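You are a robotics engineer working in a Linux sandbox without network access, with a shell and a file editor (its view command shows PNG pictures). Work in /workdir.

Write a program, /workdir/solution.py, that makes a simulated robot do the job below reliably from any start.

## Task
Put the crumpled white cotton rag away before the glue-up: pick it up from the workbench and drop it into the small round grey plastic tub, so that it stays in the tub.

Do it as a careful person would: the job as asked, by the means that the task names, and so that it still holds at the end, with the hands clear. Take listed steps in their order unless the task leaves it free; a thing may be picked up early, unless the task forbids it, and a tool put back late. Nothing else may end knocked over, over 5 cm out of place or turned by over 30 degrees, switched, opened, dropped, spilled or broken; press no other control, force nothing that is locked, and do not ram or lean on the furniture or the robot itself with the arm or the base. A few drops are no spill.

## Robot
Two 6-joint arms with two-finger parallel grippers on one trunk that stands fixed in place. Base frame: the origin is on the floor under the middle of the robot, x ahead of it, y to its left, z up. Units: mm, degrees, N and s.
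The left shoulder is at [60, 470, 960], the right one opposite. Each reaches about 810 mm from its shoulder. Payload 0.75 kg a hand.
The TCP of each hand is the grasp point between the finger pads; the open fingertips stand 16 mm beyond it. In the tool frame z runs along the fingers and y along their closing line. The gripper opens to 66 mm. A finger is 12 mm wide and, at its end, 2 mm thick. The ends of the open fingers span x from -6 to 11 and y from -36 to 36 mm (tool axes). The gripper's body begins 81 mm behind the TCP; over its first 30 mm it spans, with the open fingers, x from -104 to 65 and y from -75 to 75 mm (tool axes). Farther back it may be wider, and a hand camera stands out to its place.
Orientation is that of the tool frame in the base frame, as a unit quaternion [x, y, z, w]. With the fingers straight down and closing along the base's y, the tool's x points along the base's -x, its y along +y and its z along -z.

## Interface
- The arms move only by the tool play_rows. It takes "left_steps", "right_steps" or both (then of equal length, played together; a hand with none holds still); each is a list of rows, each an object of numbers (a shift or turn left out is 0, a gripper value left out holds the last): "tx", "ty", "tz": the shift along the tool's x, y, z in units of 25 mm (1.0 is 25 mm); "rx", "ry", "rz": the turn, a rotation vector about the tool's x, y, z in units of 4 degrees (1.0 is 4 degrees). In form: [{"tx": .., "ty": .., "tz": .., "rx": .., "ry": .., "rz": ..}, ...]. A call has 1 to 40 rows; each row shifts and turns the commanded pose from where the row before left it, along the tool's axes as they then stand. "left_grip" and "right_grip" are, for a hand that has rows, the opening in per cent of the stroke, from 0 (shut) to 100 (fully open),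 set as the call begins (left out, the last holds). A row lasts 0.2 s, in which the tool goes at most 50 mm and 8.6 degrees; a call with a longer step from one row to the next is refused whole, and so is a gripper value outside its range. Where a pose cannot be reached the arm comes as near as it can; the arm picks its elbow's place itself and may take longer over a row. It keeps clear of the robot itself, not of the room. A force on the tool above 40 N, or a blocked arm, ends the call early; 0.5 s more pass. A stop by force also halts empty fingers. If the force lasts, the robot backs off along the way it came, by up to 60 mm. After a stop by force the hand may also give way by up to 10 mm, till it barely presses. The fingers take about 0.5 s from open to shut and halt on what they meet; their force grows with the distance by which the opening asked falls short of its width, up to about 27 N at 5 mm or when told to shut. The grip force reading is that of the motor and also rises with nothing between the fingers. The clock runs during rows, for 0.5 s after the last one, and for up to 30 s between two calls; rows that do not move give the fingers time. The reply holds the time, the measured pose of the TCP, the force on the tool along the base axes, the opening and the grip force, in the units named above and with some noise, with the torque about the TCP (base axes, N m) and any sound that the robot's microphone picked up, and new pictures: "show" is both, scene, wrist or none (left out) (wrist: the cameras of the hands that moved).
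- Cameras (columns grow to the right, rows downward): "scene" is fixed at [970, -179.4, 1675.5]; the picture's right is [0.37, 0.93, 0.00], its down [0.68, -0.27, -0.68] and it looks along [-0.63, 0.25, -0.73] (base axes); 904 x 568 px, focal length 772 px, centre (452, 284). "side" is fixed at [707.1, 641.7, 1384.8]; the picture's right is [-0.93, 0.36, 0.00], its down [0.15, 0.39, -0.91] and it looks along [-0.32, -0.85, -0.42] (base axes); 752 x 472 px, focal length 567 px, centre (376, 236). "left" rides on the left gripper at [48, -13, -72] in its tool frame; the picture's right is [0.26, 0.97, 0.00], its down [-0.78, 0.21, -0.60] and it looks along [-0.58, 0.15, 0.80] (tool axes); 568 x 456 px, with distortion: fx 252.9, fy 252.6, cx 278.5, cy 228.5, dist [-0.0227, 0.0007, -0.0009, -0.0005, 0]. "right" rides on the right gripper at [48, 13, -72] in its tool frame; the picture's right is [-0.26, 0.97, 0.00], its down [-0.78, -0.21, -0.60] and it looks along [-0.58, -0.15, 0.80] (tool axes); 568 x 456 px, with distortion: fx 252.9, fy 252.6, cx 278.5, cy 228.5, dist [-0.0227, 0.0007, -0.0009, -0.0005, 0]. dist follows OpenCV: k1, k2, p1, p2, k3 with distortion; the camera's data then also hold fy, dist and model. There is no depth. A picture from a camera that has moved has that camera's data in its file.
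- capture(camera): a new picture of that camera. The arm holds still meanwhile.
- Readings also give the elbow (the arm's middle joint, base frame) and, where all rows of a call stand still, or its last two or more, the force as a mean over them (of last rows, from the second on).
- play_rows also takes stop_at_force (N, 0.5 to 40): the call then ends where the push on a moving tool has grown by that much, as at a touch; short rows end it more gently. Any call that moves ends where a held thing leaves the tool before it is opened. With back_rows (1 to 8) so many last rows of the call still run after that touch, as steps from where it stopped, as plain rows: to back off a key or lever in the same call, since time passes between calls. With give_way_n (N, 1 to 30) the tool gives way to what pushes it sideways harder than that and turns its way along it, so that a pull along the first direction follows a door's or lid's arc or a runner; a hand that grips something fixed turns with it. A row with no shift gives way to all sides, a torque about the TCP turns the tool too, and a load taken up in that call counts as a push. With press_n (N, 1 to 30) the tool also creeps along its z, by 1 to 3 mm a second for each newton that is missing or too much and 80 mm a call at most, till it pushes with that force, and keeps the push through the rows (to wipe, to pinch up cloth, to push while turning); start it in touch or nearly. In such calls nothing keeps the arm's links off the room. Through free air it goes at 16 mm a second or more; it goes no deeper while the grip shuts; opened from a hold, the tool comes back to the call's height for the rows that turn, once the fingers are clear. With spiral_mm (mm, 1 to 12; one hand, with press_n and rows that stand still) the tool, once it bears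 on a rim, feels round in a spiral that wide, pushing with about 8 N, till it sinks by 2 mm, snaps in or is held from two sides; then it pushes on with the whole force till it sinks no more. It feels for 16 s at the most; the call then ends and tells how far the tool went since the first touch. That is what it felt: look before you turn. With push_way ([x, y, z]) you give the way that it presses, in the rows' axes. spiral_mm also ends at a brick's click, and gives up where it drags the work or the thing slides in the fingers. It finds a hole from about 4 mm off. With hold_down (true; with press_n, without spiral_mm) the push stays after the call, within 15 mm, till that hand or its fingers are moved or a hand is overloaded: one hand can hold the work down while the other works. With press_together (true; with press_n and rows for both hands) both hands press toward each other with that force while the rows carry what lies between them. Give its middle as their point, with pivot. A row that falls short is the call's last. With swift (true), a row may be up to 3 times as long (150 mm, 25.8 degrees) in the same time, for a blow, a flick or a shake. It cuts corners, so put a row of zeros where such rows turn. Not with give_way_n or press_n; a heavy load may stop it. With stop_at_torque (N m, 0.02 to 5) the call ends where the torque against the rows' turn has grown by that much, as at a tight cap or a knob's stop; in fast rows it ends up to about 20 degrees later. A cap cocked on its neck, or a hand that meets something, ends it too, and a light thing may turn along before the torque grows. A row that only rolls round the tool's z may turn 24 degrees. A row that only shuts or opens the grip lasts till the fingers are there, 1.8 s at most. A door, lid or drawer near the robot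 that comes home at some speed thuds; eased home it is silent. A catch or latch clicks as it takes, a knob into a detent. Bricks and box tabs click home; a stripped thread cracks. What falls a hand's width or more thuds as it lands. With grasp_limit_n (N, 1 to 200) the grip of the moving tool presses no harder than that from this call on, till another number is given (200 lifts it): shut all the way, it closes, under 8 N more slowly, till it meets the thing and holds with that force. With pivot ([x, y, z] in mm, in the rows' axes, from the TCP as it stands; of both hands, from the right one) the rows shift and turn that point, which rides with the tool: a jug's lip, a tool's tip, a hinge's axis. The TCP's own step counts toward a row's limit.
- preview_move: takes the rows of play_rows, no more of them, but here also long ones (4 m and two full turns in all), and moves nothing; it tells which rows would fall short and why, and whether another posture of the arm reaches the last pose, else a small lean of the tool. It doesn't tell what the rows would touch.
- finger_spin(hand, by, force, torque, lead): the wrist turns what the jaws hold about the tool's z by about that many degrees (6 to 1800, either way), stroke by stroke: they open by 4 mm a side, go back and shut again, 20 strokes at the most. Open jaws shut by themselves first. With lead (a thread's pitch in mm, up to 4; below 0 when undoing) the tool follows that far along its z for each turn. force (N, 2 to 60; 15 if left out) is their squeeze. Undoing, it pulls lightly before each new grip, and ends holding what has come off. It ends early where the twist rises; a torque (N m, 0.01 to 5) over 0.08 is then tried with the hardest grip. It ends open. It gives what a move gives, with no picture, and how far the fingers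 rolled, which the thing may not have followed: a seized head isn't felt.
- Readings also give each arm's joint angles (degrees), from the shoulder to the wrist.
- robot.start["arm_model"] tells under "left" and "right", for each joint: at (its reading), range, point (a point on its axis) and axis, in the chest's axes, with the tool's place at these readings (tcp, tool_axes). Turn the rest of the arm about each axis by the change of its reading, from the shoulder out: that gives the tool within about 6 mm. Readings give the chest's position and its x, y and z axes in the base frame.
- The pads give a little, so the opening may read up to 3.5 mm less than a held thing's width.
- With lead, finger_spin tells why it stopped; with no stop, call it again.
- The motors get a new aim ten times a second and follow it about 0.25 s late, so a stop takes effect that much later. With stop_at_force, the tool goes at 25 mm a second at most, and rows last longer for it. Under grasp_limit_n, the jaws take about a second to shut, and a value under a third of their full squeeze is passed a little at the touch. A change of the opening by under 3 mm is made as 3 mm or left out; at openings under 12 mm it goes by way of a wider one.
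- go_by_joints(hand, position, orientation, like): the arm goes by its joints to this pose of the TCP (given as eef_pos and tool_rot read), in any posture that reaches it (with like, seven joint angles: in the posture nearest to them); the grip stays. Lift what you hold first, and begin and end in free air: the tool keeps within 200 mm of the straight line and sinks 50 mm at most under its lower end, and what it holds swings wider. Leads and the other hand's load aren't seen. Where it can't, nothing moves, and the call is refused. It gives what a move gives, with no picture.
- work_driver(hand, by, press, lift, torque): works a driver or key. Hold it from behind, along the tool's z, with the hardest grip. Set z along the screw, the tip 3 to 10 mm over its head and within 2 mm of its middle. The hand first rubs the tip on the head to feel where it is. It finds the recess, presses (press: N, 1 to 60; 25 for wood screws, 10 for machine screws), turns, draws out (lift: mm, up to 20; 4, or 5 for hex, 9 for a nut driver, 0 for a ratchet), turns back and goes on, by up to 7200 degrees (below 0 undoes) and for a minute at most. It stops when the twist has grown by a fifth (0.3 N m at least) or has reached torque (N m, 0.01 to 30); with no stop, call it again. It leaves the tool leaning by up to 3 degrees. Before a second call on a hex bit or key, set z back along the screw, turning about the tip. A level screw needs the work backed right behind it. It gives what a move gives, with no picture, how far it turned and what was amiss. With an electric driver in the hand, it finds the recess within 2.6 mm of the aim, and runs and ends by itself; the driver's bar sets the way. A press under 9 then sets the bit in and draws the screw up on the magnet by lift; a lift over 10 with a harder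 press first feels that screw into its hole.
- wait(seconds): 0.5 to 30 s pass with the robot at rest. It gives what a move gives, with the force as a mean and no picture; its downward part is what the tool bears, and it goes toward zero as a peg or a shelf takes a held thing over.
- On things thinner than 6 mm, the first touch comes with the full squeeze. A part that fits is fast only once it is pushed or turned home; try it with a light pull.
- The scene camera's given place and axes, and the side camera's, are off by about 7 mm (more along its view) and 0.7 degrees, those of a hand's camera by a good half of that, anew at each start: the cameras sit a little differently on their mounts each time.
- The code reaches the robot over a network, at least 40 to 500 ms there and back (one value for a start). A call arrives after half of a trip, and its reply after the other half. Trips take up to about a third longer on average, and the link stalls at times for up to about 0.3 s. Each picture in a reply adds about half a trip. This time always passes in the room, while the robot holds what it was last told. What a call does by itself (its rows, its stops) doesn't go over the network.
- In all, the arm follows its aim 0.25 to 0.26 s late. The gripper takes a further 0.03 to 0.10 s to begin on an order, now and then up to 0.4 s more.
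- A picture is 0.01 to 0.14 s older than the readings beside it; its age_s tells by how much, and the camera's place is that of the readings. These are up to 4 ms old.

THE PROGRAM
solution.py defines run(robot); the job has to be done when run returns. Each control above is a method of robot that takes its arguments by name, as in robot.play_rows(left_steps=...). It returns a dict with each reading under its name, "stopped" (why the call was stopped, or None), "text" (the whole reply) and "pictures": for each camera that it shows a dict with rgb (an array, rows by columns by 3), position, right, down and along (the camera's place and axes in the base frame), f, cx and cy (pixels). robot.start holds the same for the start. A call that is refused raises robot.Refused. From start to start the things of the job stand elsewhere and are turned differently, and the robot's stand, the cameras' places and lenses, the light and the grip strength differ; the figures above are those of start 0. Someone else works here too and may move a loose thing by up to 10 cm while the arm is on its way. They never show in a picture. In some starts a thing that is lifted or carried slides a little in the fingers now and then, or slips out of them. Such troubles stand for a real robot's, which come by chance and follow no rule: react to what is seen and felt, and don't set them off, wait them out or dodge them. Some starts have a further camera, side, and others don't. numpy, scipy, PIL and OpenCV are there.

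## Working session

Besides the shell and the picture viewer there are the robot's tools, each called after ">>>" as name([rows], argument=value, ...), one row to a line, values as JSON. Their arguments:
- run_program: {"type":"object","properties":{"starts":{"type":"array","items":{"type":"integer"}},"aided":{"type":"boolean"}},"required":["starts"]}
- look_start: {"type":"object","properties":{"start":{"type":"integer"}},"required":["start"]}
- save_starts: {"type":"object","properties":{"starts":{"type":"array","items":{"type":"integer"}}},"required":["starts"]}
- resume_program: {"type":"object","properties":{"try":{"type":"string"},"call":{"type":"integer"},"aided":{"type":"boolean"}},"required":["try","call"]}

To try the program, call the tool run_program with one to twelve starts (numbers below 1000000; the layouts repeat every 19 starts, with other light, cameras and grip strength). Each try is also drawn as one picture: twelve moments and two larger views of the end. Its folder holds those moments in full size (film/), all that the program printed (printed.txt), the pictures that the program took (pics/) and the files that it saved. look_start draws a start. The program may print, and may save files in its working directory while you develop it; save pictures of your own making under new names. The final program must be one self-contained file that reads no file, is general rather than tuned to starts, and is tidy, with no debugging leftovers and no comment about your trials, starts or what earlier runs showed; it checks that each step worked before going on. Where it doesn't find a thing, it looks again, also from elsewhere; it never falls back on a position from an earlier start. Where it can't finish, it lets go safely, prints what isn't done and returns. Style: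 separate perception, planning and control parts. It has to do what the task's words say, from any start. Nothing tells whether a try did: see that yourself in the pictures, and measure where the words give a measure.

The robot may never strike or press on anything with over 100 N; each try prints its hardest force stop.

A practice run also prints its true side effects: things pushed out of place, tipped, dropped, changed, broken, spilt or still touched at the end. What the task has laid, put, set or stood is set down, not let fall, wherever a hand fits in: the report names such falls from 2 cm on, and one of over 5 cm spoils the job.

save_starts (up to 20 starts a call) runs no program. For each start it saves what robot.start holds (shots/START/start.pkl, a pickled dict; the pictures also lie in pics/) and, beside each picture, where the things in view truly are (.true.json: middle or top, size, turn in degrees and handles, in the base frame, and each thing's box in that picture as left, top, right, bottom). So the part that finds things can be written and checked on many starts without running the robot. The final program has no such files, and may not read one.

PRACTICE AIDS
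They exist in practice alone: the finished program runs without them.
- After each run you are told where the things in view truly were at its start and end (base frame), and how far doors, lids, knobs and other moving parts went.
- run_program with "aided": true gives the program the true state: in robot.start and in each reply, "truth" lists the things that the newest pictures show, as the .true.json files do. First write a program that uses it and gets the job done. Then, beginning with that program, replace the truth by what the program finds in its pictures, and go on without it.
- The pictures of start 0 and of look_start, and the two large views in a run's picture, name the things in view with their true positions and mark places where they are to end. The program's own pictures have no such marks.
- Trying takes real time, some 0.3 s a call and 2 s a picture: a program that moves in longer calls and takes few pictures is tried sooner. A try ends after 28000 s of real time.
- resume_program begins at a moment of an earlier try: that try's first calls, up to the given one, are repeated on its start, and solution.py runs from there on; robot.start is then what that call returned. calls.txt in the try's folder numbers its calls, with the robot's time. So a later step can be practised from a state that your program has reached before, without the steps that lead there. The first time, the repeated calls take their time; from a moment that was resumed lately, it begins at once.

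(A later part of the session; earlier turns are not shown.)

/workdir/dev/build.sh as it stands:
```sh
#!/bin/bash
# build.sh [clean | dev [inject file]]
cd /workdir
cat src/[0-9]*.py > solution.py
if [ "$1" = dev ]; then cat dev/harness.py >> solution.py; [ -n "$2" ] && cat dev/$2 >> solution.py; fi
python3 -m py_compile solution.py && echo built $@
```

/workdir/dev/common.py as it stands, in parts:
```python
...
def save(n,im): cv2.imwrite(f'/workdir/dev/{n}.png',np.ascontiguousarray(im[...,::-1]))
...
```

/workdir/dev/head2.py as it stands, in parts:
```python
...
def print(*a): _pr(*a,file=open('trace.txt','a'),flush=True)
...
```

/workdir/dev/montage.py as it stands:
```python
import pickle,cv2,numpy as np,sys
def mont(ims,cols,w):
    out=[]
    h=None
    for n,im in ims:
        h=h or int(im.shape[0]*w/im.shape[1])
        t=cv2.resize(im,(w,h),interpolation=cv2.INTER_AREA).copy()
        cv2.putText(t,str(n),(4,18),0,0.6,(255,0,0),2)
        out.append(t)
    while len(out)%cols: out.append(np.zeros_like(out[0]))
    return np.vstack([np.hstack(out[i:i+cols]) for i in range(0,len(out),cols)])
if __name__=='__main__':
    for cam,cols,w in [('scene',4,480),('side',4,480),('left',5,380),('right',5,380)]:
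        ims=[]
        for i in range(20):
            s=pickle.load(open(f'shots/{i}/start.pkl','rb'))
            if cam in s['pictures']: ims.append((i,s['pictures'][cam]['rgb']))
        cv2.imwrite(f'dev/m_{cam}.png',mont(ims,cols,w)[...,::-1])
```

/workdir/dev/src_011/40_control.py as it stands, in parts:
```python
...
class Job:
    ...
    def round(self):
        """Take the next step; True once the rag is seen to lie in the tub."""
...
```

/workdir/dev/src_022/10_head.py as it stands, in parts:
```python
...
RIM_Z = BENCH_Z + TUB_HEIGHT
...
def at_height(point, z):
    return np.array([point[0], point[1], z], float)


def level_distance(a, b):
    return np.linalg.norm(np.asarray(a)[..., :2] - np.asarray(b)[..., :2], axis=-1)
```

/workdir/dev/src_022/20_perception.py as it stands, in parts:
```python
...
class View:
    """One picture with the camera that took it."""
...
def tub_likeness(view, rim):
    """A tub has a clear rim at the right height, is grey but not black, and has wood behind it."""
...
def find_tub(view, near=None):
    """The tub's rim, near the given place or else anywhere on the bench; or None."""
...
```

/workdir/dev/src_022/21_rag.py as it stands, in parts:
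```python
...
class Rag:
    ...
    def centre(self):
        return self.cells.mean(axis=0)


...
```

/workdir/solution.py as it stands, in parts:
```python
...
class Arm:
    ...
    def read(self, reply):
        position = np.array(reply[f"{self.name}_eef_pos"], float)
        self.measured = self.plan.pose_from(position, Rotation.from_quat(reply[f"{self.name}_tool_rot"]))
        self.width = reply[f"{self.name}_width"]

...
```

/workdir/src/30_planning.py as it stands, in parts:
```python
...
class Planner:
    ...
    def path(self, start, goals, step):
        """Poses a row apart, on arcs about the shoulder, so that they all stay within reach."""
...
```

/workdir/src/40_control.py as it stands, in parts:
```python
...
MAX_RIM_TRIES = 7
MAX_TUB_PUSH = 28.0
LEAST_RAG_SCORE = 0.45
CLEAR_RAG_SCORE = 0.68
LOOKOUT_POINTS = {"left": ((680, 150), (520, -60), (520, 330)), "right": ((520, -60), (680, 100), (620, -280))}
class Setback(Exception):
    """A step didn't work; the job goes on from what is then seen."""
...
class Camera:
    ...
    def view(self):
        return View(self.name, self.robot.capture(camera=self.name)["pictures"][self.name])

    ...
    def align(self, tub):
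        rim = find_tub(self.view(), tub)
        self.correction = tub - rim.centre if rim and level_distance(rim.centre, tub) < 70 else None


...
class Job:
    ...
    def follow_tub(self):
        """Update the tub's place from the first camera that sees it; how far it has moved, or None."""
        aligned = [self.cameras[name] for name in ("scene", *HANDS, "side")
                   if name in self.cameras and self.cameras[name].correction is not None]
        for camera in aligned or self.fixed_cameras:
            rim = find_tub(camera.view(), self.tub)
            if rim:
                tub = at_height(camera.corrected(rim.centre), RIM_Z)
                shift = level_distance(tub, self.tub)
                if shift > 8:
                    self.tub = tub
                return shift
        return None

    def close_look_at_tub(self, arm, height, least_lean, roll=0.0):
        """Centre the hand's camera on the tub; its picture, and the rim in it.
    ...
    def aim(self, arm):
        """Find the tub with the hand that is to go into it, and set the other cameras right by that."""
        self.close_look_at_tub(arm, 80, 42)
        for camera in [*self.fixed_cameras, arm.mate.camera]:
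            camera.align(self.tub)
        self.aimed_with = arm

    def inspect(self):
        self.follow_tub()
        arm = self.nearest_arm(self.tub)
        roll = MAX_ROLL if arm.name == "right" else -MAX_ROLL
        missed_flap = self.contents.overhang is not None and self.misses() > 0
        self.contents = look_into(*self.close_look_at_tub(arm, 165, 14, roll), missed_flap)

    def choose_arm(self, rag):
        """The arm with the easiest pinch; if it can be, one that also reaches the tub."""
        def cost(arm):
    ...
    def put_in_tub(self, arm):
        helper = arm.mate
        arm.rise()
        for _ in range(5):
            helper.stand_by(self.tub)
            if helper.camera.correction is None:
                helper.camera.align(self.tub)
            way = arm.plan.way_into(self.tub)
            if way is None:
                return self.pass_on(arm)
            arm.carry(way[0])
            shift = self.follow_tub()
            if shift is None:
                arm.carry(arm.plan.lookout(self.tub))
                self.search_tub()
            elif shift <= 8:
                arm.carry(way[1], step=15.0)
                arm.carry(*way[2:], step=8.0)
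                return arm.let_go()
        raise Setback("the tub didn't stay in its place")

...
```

View /workdir/dev/a.png

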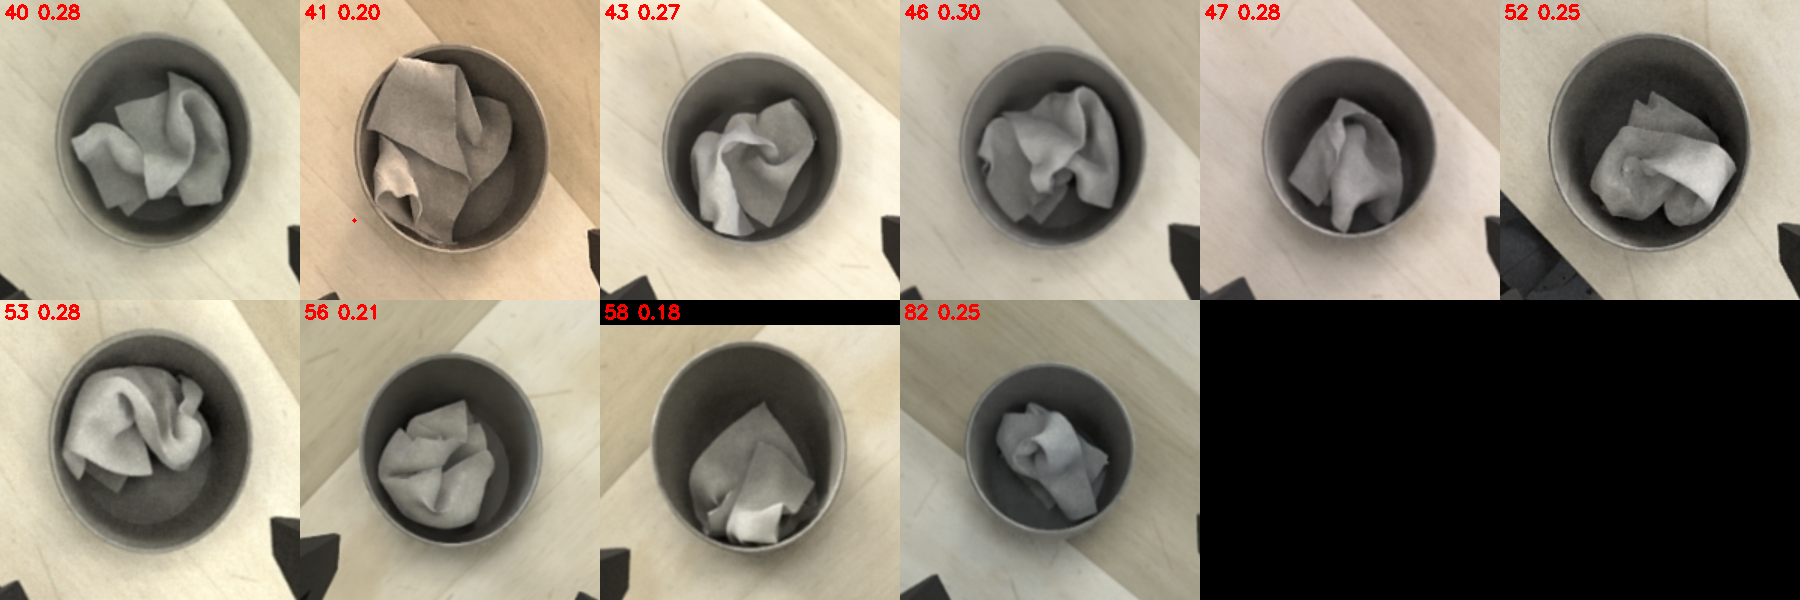

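```bash
cd /workdir; cp -r src dev/src_023; dev/build.sh clean; wc -l solution.py; grep -nE "open\(|pickle|truth|_inject|import " solution.py; python3 -m pyflakes solution.py 2>&1 | head; python3 - <<'EOF'
import ast,re
s=open('/workdir/solution.py').read()
t=ast.parse(s)
names=[n.name for n in ast.walk(t) if isinstance(n,(ast.FunctionDef,ast.ClassDef))]+[x.id for n in t.body if isinstance(n,ast.Assign) for x in n.targets if isinstance(x,ast.Name)]
print('used once:',[n for n in names if len(re.findall(r'\b'+n+r'\b',s))<2])
EOF
grep -n "#" solution.py
```

```text
built clean
995 solution.py
9:import functools
10:import itertools
11:import math
12:from dataclasses import astuple, dataclass, replace
14:import cv2
15:import numpy as np
16:from scipy import ndimage
17:from scipy.optimize import least_squares
18:from scipy.spatial.transform import Rotation
python3.13: No module named pyflakes
used once: ['run']
40:# ---------------------------------------------------------------- perception
196:        # Shade makes the wood warmer; with the brightness added in, all of it has one tone.
312:    # Draped cloth: no wood begins beyond the rim, and the rim's line is missing or both sides are white.
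318:    # Tightly wrapped cloth: much whiter than the inner wall, and evenly so up to just outside the rim.
336:# ------------------------------------------------------------------ planning
354:# The hanging rag is about as wide as the tub. Brushing it along the rim on the way down folds its
355:# flaps in. Its places from the tub's middle: (outward, sideways, above the release).
357:# The TCP's places while it tucks cloth in: (from the tub's middle towards that cloth, above the rim).
374:    # Along the hand: z, the least and the most x, and half the width in y.
506:        # The bench stops the fingertips, and with them the hand, above a pose that lies too deep.
567:# ------------------------------------------------------------------- control
700:            # The fingertips bear on something; they close more freely with less push.
```

>>> run_program(starts=[304,305,306,307,308,309,310,311,312,313,314,315], aided=false)

```text
start 304: the program ran to its end; ended at 67 s after 30 calls; force stops 0; side effects: none; picture: runs/024_start304/film.png
truly, at the start (base frame, mm): cotton rag middle [684.0, 117.0, 910.0], its own corners [[767.0, 98.0, 901.0], [660.0, 56.0, 901.0], [625.0, 63.0, 903.0], [651.0, 153.0, 901.0]], 44% lying open; duct end cap middle [464.0, -127.0, 933.0], turned 42.0 degrees; tape measure middle [600.0, -300.0, 933.0], turned -140.0 degrees
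truly, at the end (base frame, mm): cotton rag middle [471.0, -123.0, 920.0], its own corners [[455.0, -164.0, 905.0], [430.0, -138.0, 905.0], [416.0, -112.0, 911.0], [466.0, -82.0, 913.0]], 27% lying open; duct end cap middle [464.0, -127.0, 933.0], turned 42.0 degrees; tape measure middle [600.0, -300.0, 933.0], turned -140.0 degrees
The rag lies in the tub.

start 305: the program ran to its end; ended at 145 s after 71 calls; force stops 0; side effects: none; picture: runs/024_start305/film.png
truly, at the start (base frame, mm): cotton rag middle [734.0, 167.0, 910.0], its own corners [[817.0, 148.0, 901.0], [710.0, 106.0, 901.0], [675.0, 113.0, 903.0], [701.0, 203.0, 901.0]], 44% lying open; duct end cap middle [513.0, -15.0, 933.0], turned -80.0 degrees
truly, at the end (base frame, mm): cotton rag middle [599.0, 22.0, 919.0], its own corners [[611.0, -27.0, 905.0], [574.0, -2.0, 905.0], [549.0, 2.0, 922.0], [586.0, 69.0, 920.0]], 25% lying open; duct end cap middle [598.0, 19.0, 933.0], turned -80.0 degrees
The rag lies in the tub.

start 306: the program ran to its end; ended at 64 s after 31 calls; force stops 0; side effects: none; picture: runs/024_start306/film.png
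truly, at the start (base frame, mm): cotton rag middle [684.0, 117.0, 910.0], its own corners [[767.0, 98.0, 901.0], [660.0, 55.0, 901.0], [625.0, 62.0, 903.0], [651.0, 153.0, 901.0]], 44% lying open; duct end cap middle [450.0, -104.0, 933.0], turned 178.0 degrees; tape measure middle [600.0, -300.0, 933.0], turned -140.0 degrees
truly, at the end (base frame, mm): cotton rag middle [447.0, -115.0, 923.0], its own corners [[498.0, -108.0, 906.0], [418.0, -139.0, 905.0], [401.0, -121.0, 927.0], [440.0, -73.0, 910.0]], 24% lying open; duct end cap middle [450.0, -104.0, 933.0], turned 178.0 degrees; tape measure middle [600.0, -300.0, 933.0], turned -140.0 degrees
The rag lies in the tub.

start 307: the program ran to its end; ended at 65 s after 31 calls; force stops 0; side effects: none; picture: runs/024_start307/film.png
truly, at the start (base frame, mm): cotton rag middle [684.0, 117.0, 910.0], its own corners [[767.0, 98.0, 901.0], [660.0, 55.0, 901.0], [625.0, 62.0, 903.0], [651.0, 153.0, 901.0]], 44% lying open; duct end cap middle [515.0, -73.0, 933.0], turned 174.0 degrees; tape measure middle [600.0, -300.0, 933.0], turned -140.0 degrees
truly, at the end (base frame, mm): cotton rag middle [516.0, -78.0, 919.0], its own corners [[511.0, -124.0, 914.0], [504.0, -121.0, 909.0], [477.0, -108.0, 915.0], [506.0, -23.0, 913.0]], 31% lying open; duct end cap middle [515.0, -73.0, 933.0], turned 174.0 degrees
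The rag lies in the tub.

start 308: the program ran to its end; ended at 62 s after 31 calls; force stops 0; side effects: none; picture: runs/024_start308/film.png
truly, at the start (base frame, mm): cotton rag middle [684.0, 117.0, 910.0], its own corners [[767.0, 98.0, 901.0], [660.0, 55.0, 901.0], [625.0, 62.0, 903.0], [651.0, 153.0, 901.0]], 44% lying open; duct end cap middle [425.0, -146.0, 933.0], turned 175.0 degrees; tape measure middle [600.0, -300.0, 933.0], turned -140.0 degrees
truly, at the end (base frame, mm): cotton rag middle [425.0, -150.0, 921.0], its own corners [[459.0, -182.0, 910.0], [404.0, -184.0, 905.0], [392.0, -177.0, 908.0], [437.0, -100.0, 905.0]], 26% lying open; duct end cap middle [425.0, -146.0, 933.0], turned 175.0 degrees
The rag lies in the tub.

start 309: the program ran to its end; ended at 73 s after 31 calls; force stops 0; side effects: none; picture: runs/024_start309/film.png
truly, at the start (base frame, mm): cotton rag middle [734.0, 167.0, 910.0], its own corners [[817.0, 148.0, 901.0], [710.0, 106.0, 901.0], [675.0, 113.0, 903.0], [701.0, 203.0, 901.0]], 44% lying open; duct end cap middle [503.0, -101.0, 933.0], turned -118.0 degrees
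truly, at the end (base frame, mm): cotton rag middle [507.0, -94.0, 920.0], its own corners [[510.0, -148.0, 905.0], [474.0, -121.0, 905.0], [452.0, -112.0, 914.0], [505.0, -48.0, 925.0]], 28% lying open; duct end cap middle [503.0, -101.0, 933.0], turned -118.0 degrees
The rag lies in the tub.

start 310: the program ran to its end; ended at 107 s after 57 calls; force stops 0; side effects: none; picture: runs/024_start310/film.png
truly, at the start (base frame, mm): cotton rag middle [684.0, 67.0, 910.0], its own corners [[767.0, 48.0, 901.0], [660.0, 6.0, 901.0], [625.0, 13.0, 903.0], [651.0, 103.0, 901.0]], 44% lying open; duct end cap middle [583.0, -62.0, 933.0], turned -98.0 degrees
truly, at the end (base frame, mm): cotton rag middle [582.0, -68.0, 927.0], its own corners [[546.0, -31.0, 906.0], [591.0, -45.0, 905.0], [543.0, -90.0, 906.0], [554.0, -98.0, 905.0]], 28% lying open; duct end cap middle [582.0, -63.0, 933.0], turned -98.0 degrees
The rag lies in the tub.

start 311: the program ran to its end; ended at 64 s after 30 calls; force stops 0; side effects: none; picture: runs/024_start311/film.png
truly, at the start (base frame, mm): cotton rag middle [684.0, 167.0, 910.0], its own corners [[767.0, 148.0, 901.0], [660.0, 106.0, 901.0], [625.0, 113.0, 903.0], [651.0, 203.0, 901.0]], 44% lying open; duct end cap middle [437.0, -113.0, 933.0], turned -30.0 degrees; tape measure middle [600.0, -250.0, 933.0], turned -140.0 degrees
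truly, at the end (base frame, mm): cotton rag middle [434.0, -117.0, 918.0], its own corners [[462.0, -77.0, 905.0], [399.0, -79.0, 924.0], [399.0, -78.0, 940.0], [435.0, -100.0, 923.0]], 29% lying open; duct end cap middle [437.0, -113.0, 933.0], turned -30.0 degrees; tape measure middle [600.0, -250.0, 933.0], turned -140.0 degrees
The rag lies in the tub.

start 312: the program ran to its end; ended at 65 s after 30 calls; force stops 0; side effects: none; picture: runs/024_start312/film.png
truly, at the start (base frame, mm): cotton rag middle [684.0, 117.0, 910.0], its own corners [[767.0, 98.0, 901.0], [660.0, 56.0, 901.0], [625.0, 63.0, 903.0], [651.0, 153.0, 901.0]], 44% lying open; duct end cap middle [469.0, -97.0, 933.0], turned -160.0 degrees; tape measure middle [600.0, -300.0, 933.0], turned -140.0 degrees
truly, at the end (base frame, mm): cotton rag middle [476.0, -89.0, 922.0], its own corners [[479.0, -137.0, 905.0], [438.0, -116.0, 905.0], [418.0, -96.0, 914.0], [470.0, -46.0, 925.0]], 27% lying open; duct end cap middle [469.0, -97.0, 933.0], turned -160.0 degrees; tape measure middle [600.0, -300.0, 933.0], turned -140.0 degrees
The rag lies in the tub.

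start 313: the program ran to its end; ended at 68 s after 31 calls; force stops 0; side effects: none; picture: runs/024_start313/film.png
truly, at the start (base frame, mm): cotton rag middle [734.0, 167.0, 910.0], its own corners [[817.0, 148.0, 901.0], [710.0, 105.0, 901.0], [675.0, 112.0, 903.0], [701.0, 203.0, 901.0]], 44% lying open; duct end cap middle [508.0, -5.0, 933.0], turned 105.0 degrees
truly, at the end (base frame, mm): cotton rag middle [506.0, 2.0, 919.0], its own corners [[473.0, -7.0, 905.0], [460.0, -8.0, 906.0], [459.0, 10.0, 913.0], [497.0, 35.0, 928.0]], 21% lying open; duct end cap middle [508.0, -5.0, 933.0], turned 105.0 degrees
The rag lies in the tub.

start 314: the program ran to its end; ended at 60 s after 30 calls; force stops 0; side effects: none; picture: runs/024_start314/film.png
truly, at the start (base frame, mm): cotton rag middle [734.0, 167.0, 910.0], its own corners [[817.0, 148.0, 901.0], [710.0, 106.0, 901.0], [675.0, 113.0, 903.0], [701.0, 203.0, 901.0]], 44% lying open; duct end cap middle [531.0, -47.0, 933.0], turned 157.0 degrees
truly, at the end (base frame, mm): cotton rag middle [530.0, -52.0, 917.0], its own corners [[513.0, -75.0, 905.0], [499.0, -82.0, 905.0], [479.0, -51.0, 923.0], [514.0, -19.0, 907.0]], 26% lying open; duct end cap middle [531.0, -47.0, 933.0], turned 157.0 degrees
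The rag lies in the tub.

start 315: the program ran to its end; ended at 62 s after 30 calls; force stops 0; side effects: none; picture: runs/024_start315/film.png
truly, at the start (base frame, mm): cotton rag middle [684.0, 217.0, 910.0], its own corners [[767.0, 198.0, 901.0], [660.0, 156.0, 901.0], [625.0, 163.0, 903.0], [651.0, 253.0, 901.0]], 44% lying open; duct end cap middle [463.0, -32.0, 933.0], turned -91.0 degrees; tape measure middle [600.0, -200.0, 933.0], turned -140.0 degrees
truly, at the end (base frame, mm): cotton rag middle [467.0, -31.0, 919.0], its own corners [[449.0, -57.0, 905.0], [434.0, -54.0, 905.0], [413.0, -45.0, 924.0], [471.0, 10.0, 905.0]], 29% lying open; duct end cap middle [463.0, -32.0, 933.0], turned -91.0 degrees; tape measure middle [600.0, -200.0, 933.0], turned -140.0 degrees
The rag lies in the tub.
```

View /workdir/runs/024_start305/film.png

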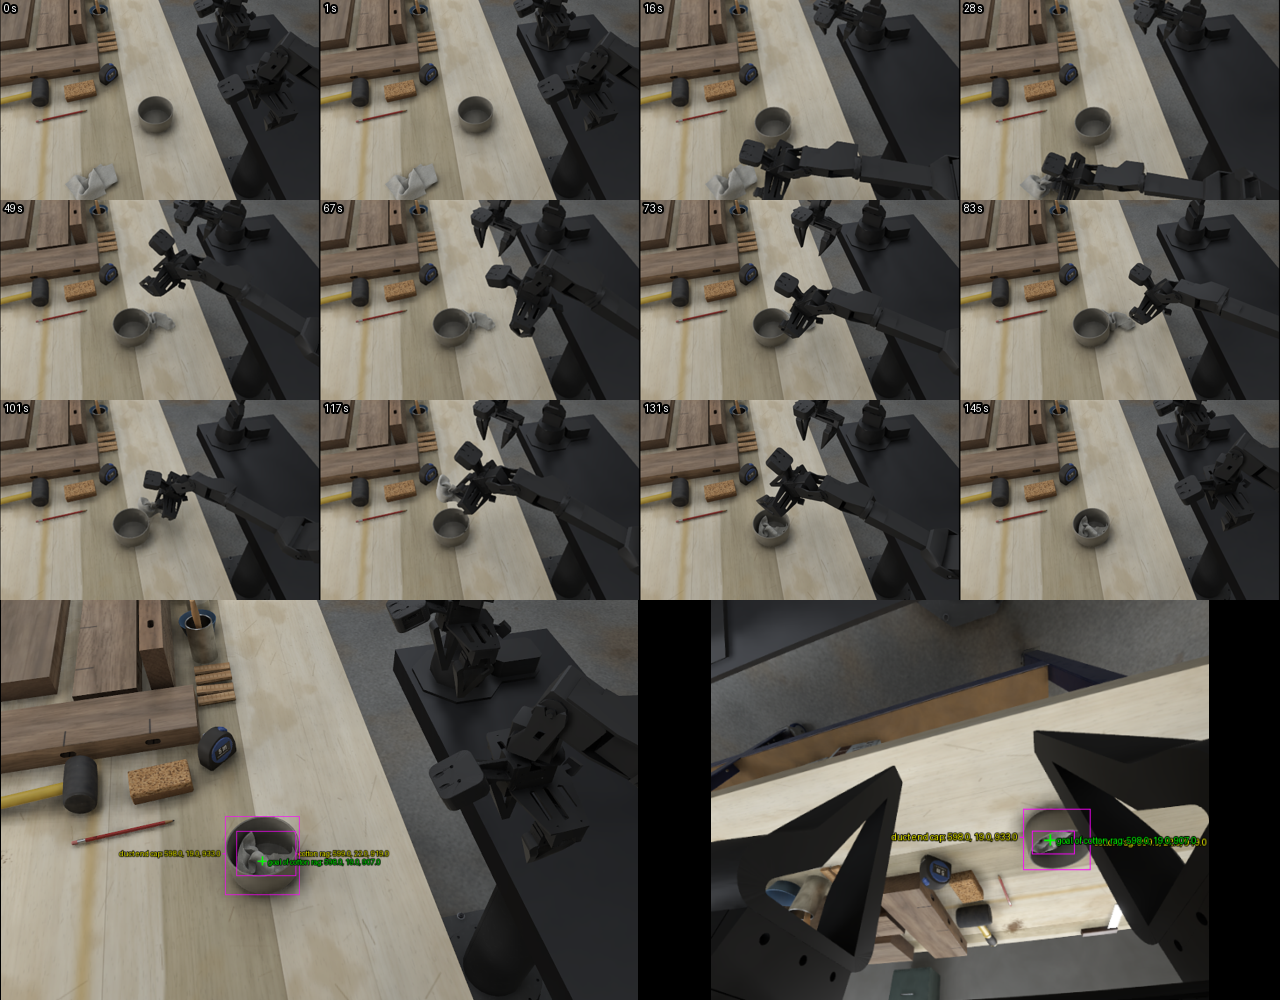

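```bash
cd /workdir/dev; cat > v_end.py <<'EOF'
from common import *
exec(''.join(open(f).read() for f in sorted(glob.glob('/workdir/src/[12]*.py'))))
import json
from PIL import Image
ims=[]
for d in sorted(sum([glob.glob('/workdir/runs/'+p) for p in sys.argv[1:]],[])):
    fs=sorted(glob.glob(d+'/pics/*_left.png')+glob.glob(d+'/pics/*_right.png'),key=os.path.basename)
    f=fs[-1]; im=np.array(Image.open(f).convert('RGB'))
    ims.append((d.split('start')[1]+' '+os.path.basename(f)[:-4],cv2.resize(im[0:260,150:410],(390,390))))
save('a',mont(ims[:24],6,300))
EOF
python3 v_end.py '024*'; cat ../runs/024_start305/calls.txt | cut -c1-110 | head -80; ls ../runs/024_start305/pics | grep png | tr '\n' ' '
```

```text
1 0.1 s capture
2 0.6 s capture
3 3.6 s play_rows
4 7.7 s play_rows
5 7.8 s capture
6 8.6 s capture
7 9.0 s capture
8 9.3 s capture
9 11.8 s play_rows
10 15.8 s play_rows
11 15.9 s capture
12 16.2 s capture
13 18.1 s play_rows
14 20.9 s play_rows
15 21.8 s play_rows
16 27.6 s play_rows
17 29.8 s play_rows
18 32.4 s play_rows
19 32.5 s capture
20 35.9 s play_rows
21 36.0 s capture
22 38.1 s play_rows
23 43.8 s play_rows
24 45.0 s play_rows
25 48.0 s play_rows
26 49.2 s play_rows
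27 49.3 s capture
28 52.1 s play_rows
29 58.1 s play_rows
30 58.2 s capture
31 60.1 s play_rows
32 60.2 s capture
33 61.8 s play_rows
34 67.2 s play_rows
35 67.3 s capture
36 67.7 s capture
37 68.1 s capture
38 69.0 s capture
39 72.8 s play_rows
40 72.9 s capture
41 73.5 s capture
42 73.9 s capture
43 74.2 s capture
44 76.8 s play_rows
45 80.2 s play_rows
46 83.0 s play_rows
47 83.1 s capture
48 83.3 s capture
49 86.3 s play_rows
50 88.5 s play_rows
51 91.1 s play_rows
52 93.7 s play_rows
53 94.6 s play_rows
54 98.6 s play_rows
55 100.8 s play_rows
56 103.4 s play_rows
57 108.5 s play_rows
58 111.9 s play_rows
59 112.0 s capture
60 117.2 s play_rows
61 117.3 s capture
62 119.6 s play_rows
63 125.3 s play_rows
64 126.5 s play_rows
65 129.5 s play_rows
66 130.7 s play_rows
67 130.8 s capture
68 136.8 s play_rows
69 136.9 s capture
70 142.2 s play_rows
71 145.3 s play_rows
000_left.png 000_right.png 000_scene.png 000_side.png 001_scene.png 002_scene.png 006_left.png 007_scene.png 008_side.png 009_right.png 013_side.png 014_left.png 023_right.png 026_side.png 034_side.png 038_right.png 040_right.png 044_scene.png 045_side.png 046_left.png 047_right.png 050_left.png 051_scene.png 052_side.png 053_right.png 058_scene.png 059_left.png 074_right.png 077_scene.png 084_scene.png 086_left.png 
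```

View /workdir/dev/a.png

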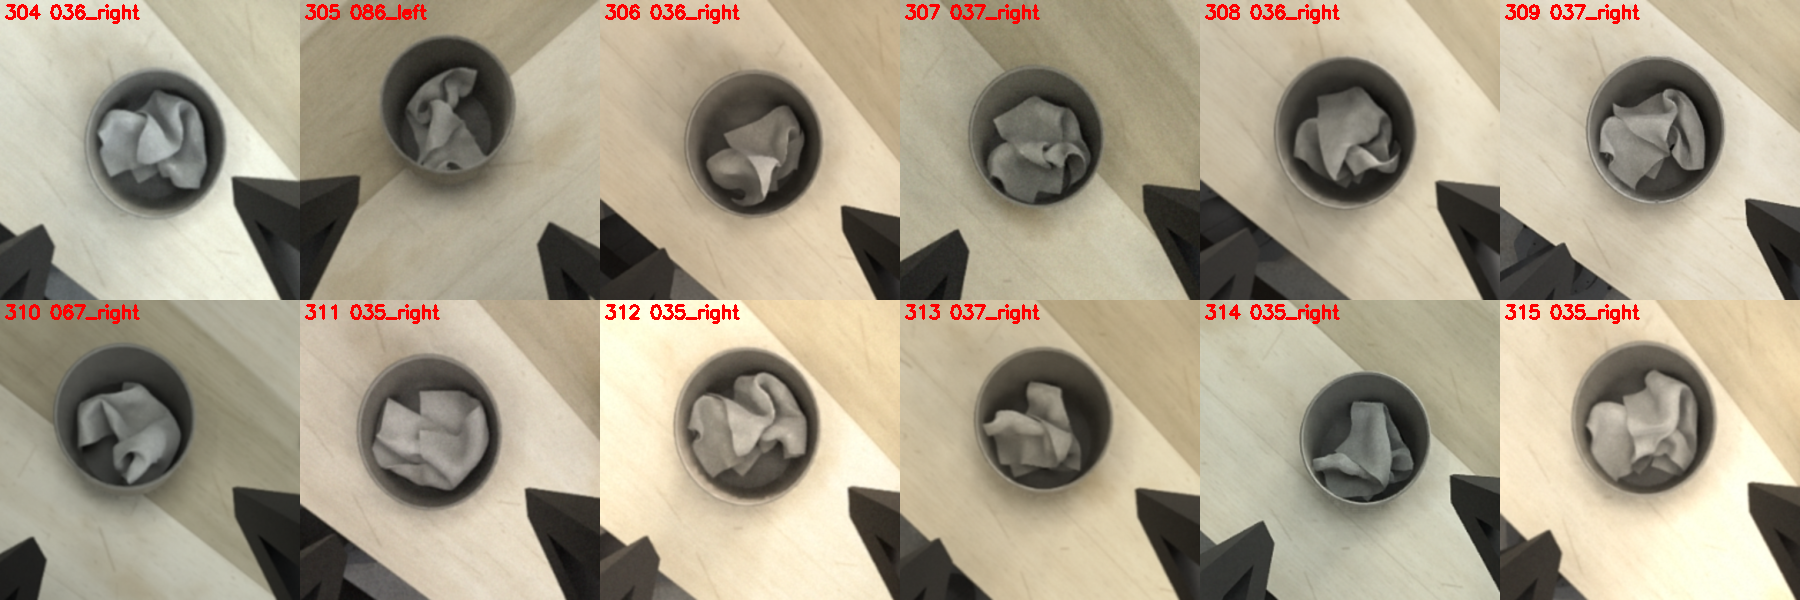

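```bash
cd /workdir/dev; cat common.py; cat ../runs/024_start305/pics/006_left.json; echo; cat > t_305.py <<'EOF'
from common import *
exec(''.join(open(f).read() for f in sorted(glob.glob('/workdir/src/[12]*.py'))))
import json
from PIL import Image
d='/workdir/runs/024_start305/pics/'
def load(n):
    j=json.load(open(d+n+'.json')); j['rgb']=np.array(Image.open(d+n+'.png').convert('RGB')); return j
ims=[]
for n in '001_scene 006_left 007_scene 008_side 009_right 013_side 014_left 023_right 026_side 034_side 038_right 040_right'.split():
    p=load(n)
    ims.append((n,cv2.resize(p['rgb'],(600,int(600*p['rgb'].shape[0]/p['rgb'].shape[1])))))
    print(n,{k:v for k,v in p.items() if k in('age_s','time')})
save('a',mont(ims,4,480))
EOF
python3 t_305.py
```

```text
import pickle,json,glob,cv2,numpy as np,os,sys
sys.path.insert(0,'/workdir'); sys.path.insert(0,'/workdir/dev')
from montage import mont
def start(i): return pickle.load(open(f'/workdir/shots/{i}/start.pkl','rb'))
def truth(i):
    th={}
    for f in glob.glob(f'/workdir/shots/{i}/pics/*.true.json'):
        for t in json.load(open(f))['things']: th[t['name']]=t
    return th
def load(png):
    d=json.load(open(png[:-4]+'.json')); d={k:(np.array(v) if isinstance(v,list) else v) for k,v in d.items()}
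    d['rgb']=cv2.imread(png)[...,::-1].copy(); return d
def proj(c,P):
    d=np.asarray(P,float)-c['position']; z=d@c['along']
    x=d@c['right']/z; y=d@c['down']/z
    if 'dist' in c:
        k1,k2,p1,p2,k3=c['dist']; r=x*x+y*y; k=1+k1*r+k2*r*r+k3*r**3
        x,y=x*k+2*p1*x*y+p2*(r+2*x*x),y*k+p1*(r+2*y*y)+2*p2*x*y
    return np.stack([c['f']*x+c['cx'],c.get('fy',c['f'])*y+c['cy']],-1)
def save(n,im): cv2.imwrite(f'/workdir/dev/{n}.png',np.ascontiguousarray(im[...,::-1]))
def runpics(d):
    """list of (tag, cam name, picture dict, truth dict, reply)"""
    L=pickle.load(open(d+'/log.pkl','rb')); out=[]
    files={}
    for f in sorted(glob.glob(d+'/pics/*.png')): files.setdefault(f.split('_')[-1][:-4],[]).append(f)
    for tag,rep,tr in L:
        for c,p in rep.get('pictures',{}).items():
            f=files[c].pop(0); q=dict(p); q['rgb']=cv2.imread(f)[...,::-1].copy(); q['file']=f
            out.append((tag,c,q,tr,rep))
    return out
def ring(c,r=56.5,z=965,n=60):
    a=np.linspace(0,2*np.pi,n,endpoint=False)
    return np.stack([c[0]+r*np.cos(a),c[1]+r*np.sin(a),0*a+z],-1)
def dots(im,uv,col=(255,0,0),r=1):
    for p in uv:
        if np.all(np.abs(p)<3000): cv2.circle(im,(int(round(p[0])),int(round(p[1]))),r,col,-1)
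{"position": [390.3, 96.8, 1061.4], "right": [0.5728, 0.8018, -0.1701], "down": [0.2843, 0.0003, 0.9587], "along": [0.7688, -0.5975, -0.2278], "f": 252.9, "cx": 278.5, "cy": 228.5, "fy": 252.6, "dist": [-0.0227, 0.0007, -0.0009, -0.0005, 0], "model": "radial", "age_s": 0.118}
001_scene {'age_s': 0.104}
006_left {'age_s': 0.118}
007_scene {'age_s': 0.104}
008_side {'age_s': 0.124}
009_right {'age_s': 0.107}
013_side {'age_s': 0.122}
014_left {'age_s': 0.111}
023_right {'age_s': 0.116}
026_side {'age_s': 0.114}
034_side {'age_s': 0.121}
038_right {'age_s': 0.111}
040_right {'age_s': 0.105}
```

View /workdir/dev/a.png

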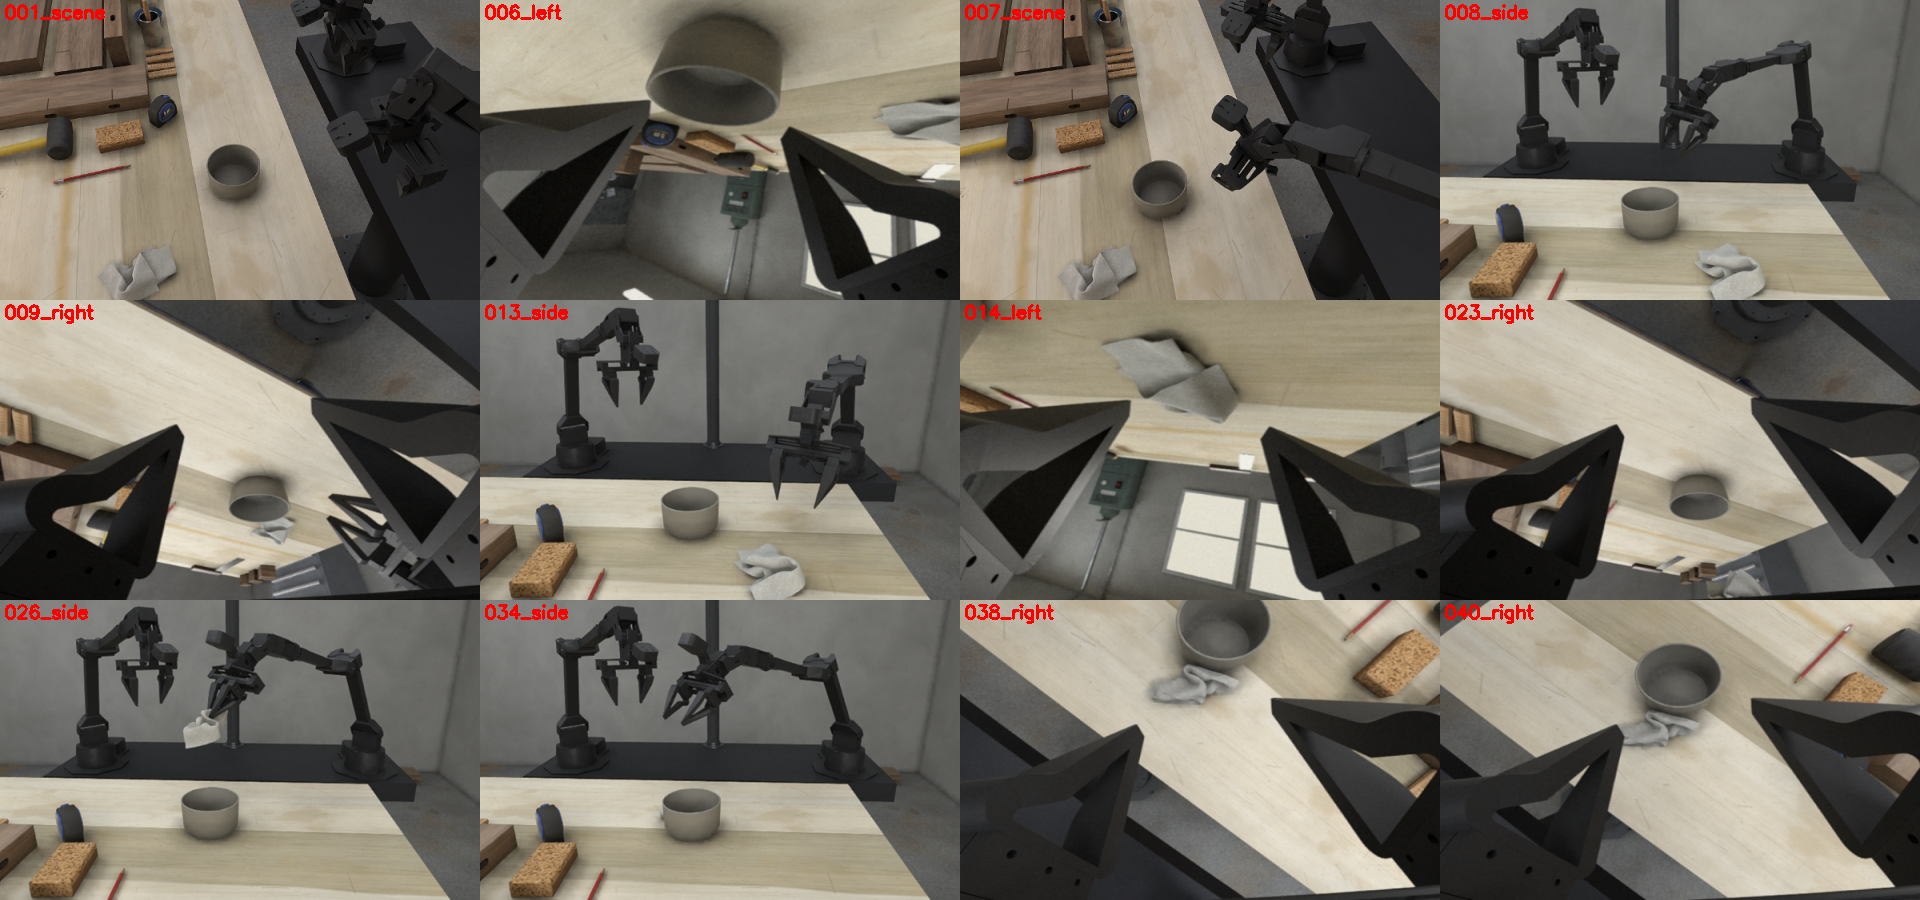

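```bash
cd /workdir/dev; cat > t_305.py <<'EOF'
from common import *
exec(''.join(open(f).read() for f in sorted(glob.glob('/workdir/src/[12]*.py'))))
d='/workdir/runs/024_start305/pics/'
near=None
for n in '001_scene 002_scene 006_left 007_scene 008_side 009_right 013_side 023_right 026_side 034_side 038_right 040_right 044_scene 045_side 046_left 047_right 050_left 051_scene'.split():
    p=load(d+n+'.png'); v=View(n.split('_')[1],p); r=find_tub(v,near)
    print(n,None if r is None else (r.centre.round(),round(tub_likeness(v,r),2)))
    if n in('001_scene','006_left'): near=at_height(r.centre,RIM_Z)
EOF
python3 t_305.py; echo; cd /workdir/runs; for d in 0[12][0-9]_*; do [ -f $d/trace.txt ] && python3 - $d <<'EOF'
import re,sys,numpy as np
d=sys.argv[1]; last=None; t='0'; out=[]
for l in open(d+'/trace.txt'):
    m=re.search(r' t (\d+\.\d+) cmd',l)
    if m: t=m.group(1)
    m=re.search(r'TRUE rag \[(.*?)\] top \S+ tub \[(.*?)\]',l)
    if m:
        if 'put_in_tub' in l or 'inspect' in l: 
            stop=True
        tb=np.array(eval(m.group(2)))
        if last is not None and np.linalg.norm(tb-last)>12 and 'inspect' not in l and 'tuck' not in l: out.append((t,l.split()[1],l.split()[2][-28:],(tb-last).tolist()))
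        last=tb
if out: print(d,out[:3])
EOF
done
```

```text
001_scene (array([506.,  -8., 965.]), np.float64(0.79))
002_scene (array([506.,  -8., 965.]), np.float64(0.79))
006_left (array([517., -18., 969.]), np.float64(0.91))
007_scene (array([588.,  25., 965.]), np.float64(0.87))
008_side (array([580.,  12., 966.]), np.float64(0.8))
009_right (array([582.,  23., 944.]), np.float64(0.75))
013_side (array([580.,  10., 966.]), np.float64(0.8))
023_right (array([580.,  22., 946.]), np.float64(0.78))
026_side (array([580.,  10., 966.]), np.float64(0.78))
034_side (array([586.,  14., 966.]), np.float64(0.8))
038_right (array([598.,  19., 953.]), np.float64(0.57))
040_right (array([600.,  19., 956.]), np.float64(0.95))
044_scene (array([595.,  29., 965.]), np.float64(0.92))
045_side (array([585.,  16., 966.]), np.float64(0.8))
046_left (array([605.,  10., 964.]), np.float64(0.8))
047_right (array([592.,  29., 945.]), np.float64(0.84))
050_left (array([599.,  13., 967.]), np.float64(0.94))
051_scene (array([595.,  29., 965.]), np.float64(0.83))

011_start18 [('46.8', 'scene', 'put_in_tub/follow_tub', [-9.0, 20.0])]
012_start115 [('8.7', 'left', '_bench/aim/close_look_at_tub', [3.0, 49.0]), ('13.2', 'left', '_bench/aim/close_look_at_tub', [3.0, 48.0])]
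014_start138 [('94.0', 'scene', 'p/put_in_tub/follow_tub', [-14.0, 18.0])]
018_start47 [('76.8', 'right', 'p/put_in_tub/follow_tub', [-23.0, -15.0]), ('83.4', 'scene', 'ch_tub/views_from_everywhere', [-72.0, 69.0])]
018_start52 [('77.2', 'scene', 'p/put_in_tub/follow_tub', [104.0, 110.0])]
018_start58 [('156.7', 'scene', 'p/put_in_tub/follow_tub', [-11.0, -8.0])]
022_start58 [('15.1', 'scene', 'close_look_at_rag/follow_tub', [-29.0, -61.0])]
023_start58 [('7.5', 'left', '_bench/aim/close_look_at_tub', [15.0, 24.0]), ('7.5', 'scene', 'pick_from_bench/aim', [24.0, 37.0])]
```

```bash
cd /workdir; python3 - <<'EOF'
def sub(f,a,b):
    s=open(f).read(); assert s.count(a)==1,(f,a,s.count(a)); open(f,'w').write(s.replace(a,b))
c='src/40_control.py'
sub(c,'''        """Find the tub with the hand that is to go into it, and set the other cameras right by that."""
        self.close_look_at_tub(arm, 80, 42)
        for camera in [*self.fixed_cameras, arm.mate.camera]:
            camera.align(self.tub)
        self.aimed_with = arm
''','''        """Find the tub with the hand that is to go into it, and set the other cameras right by that.
        This holds only if the hand then still sees the tub in the same place."""
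        others = [*self.fixed_cameras, arm.mate.camera]
        for _ in range(3):
            self.close_look_at_tub(arm, 80, 42)
            for camera in others:
                camera.align(self.tub)
            rim = find_tub(arm.camera.view(), self.tub)
            if rim and level_distance(rim.centre, self.tub) <= TUB_STILL:
                self.aimed_with = arm
                return
            for camera in others:
                camera.correction = None
        raise Setback("the tub didn't stay in its place")
''')
sub(c,'MAX_TUB_PUSH = 28.0\n','MAX_TUB_PUSH = 28.0\nTUB_STILL = 8.0\n')
sub(c,'if shift > 8:','if shift > TUB_STILL:')
sub(c,'elif shift <= 8:','elif shift <= TUB_STILL:')
sub(c,'''            if helper.camera.correction is None:
                helper''','''            if helper.camera.correction is None and self.follow_tub() is not None:
                helper''')
EOF
dev/build.sh dev
```

```text
built dev
```

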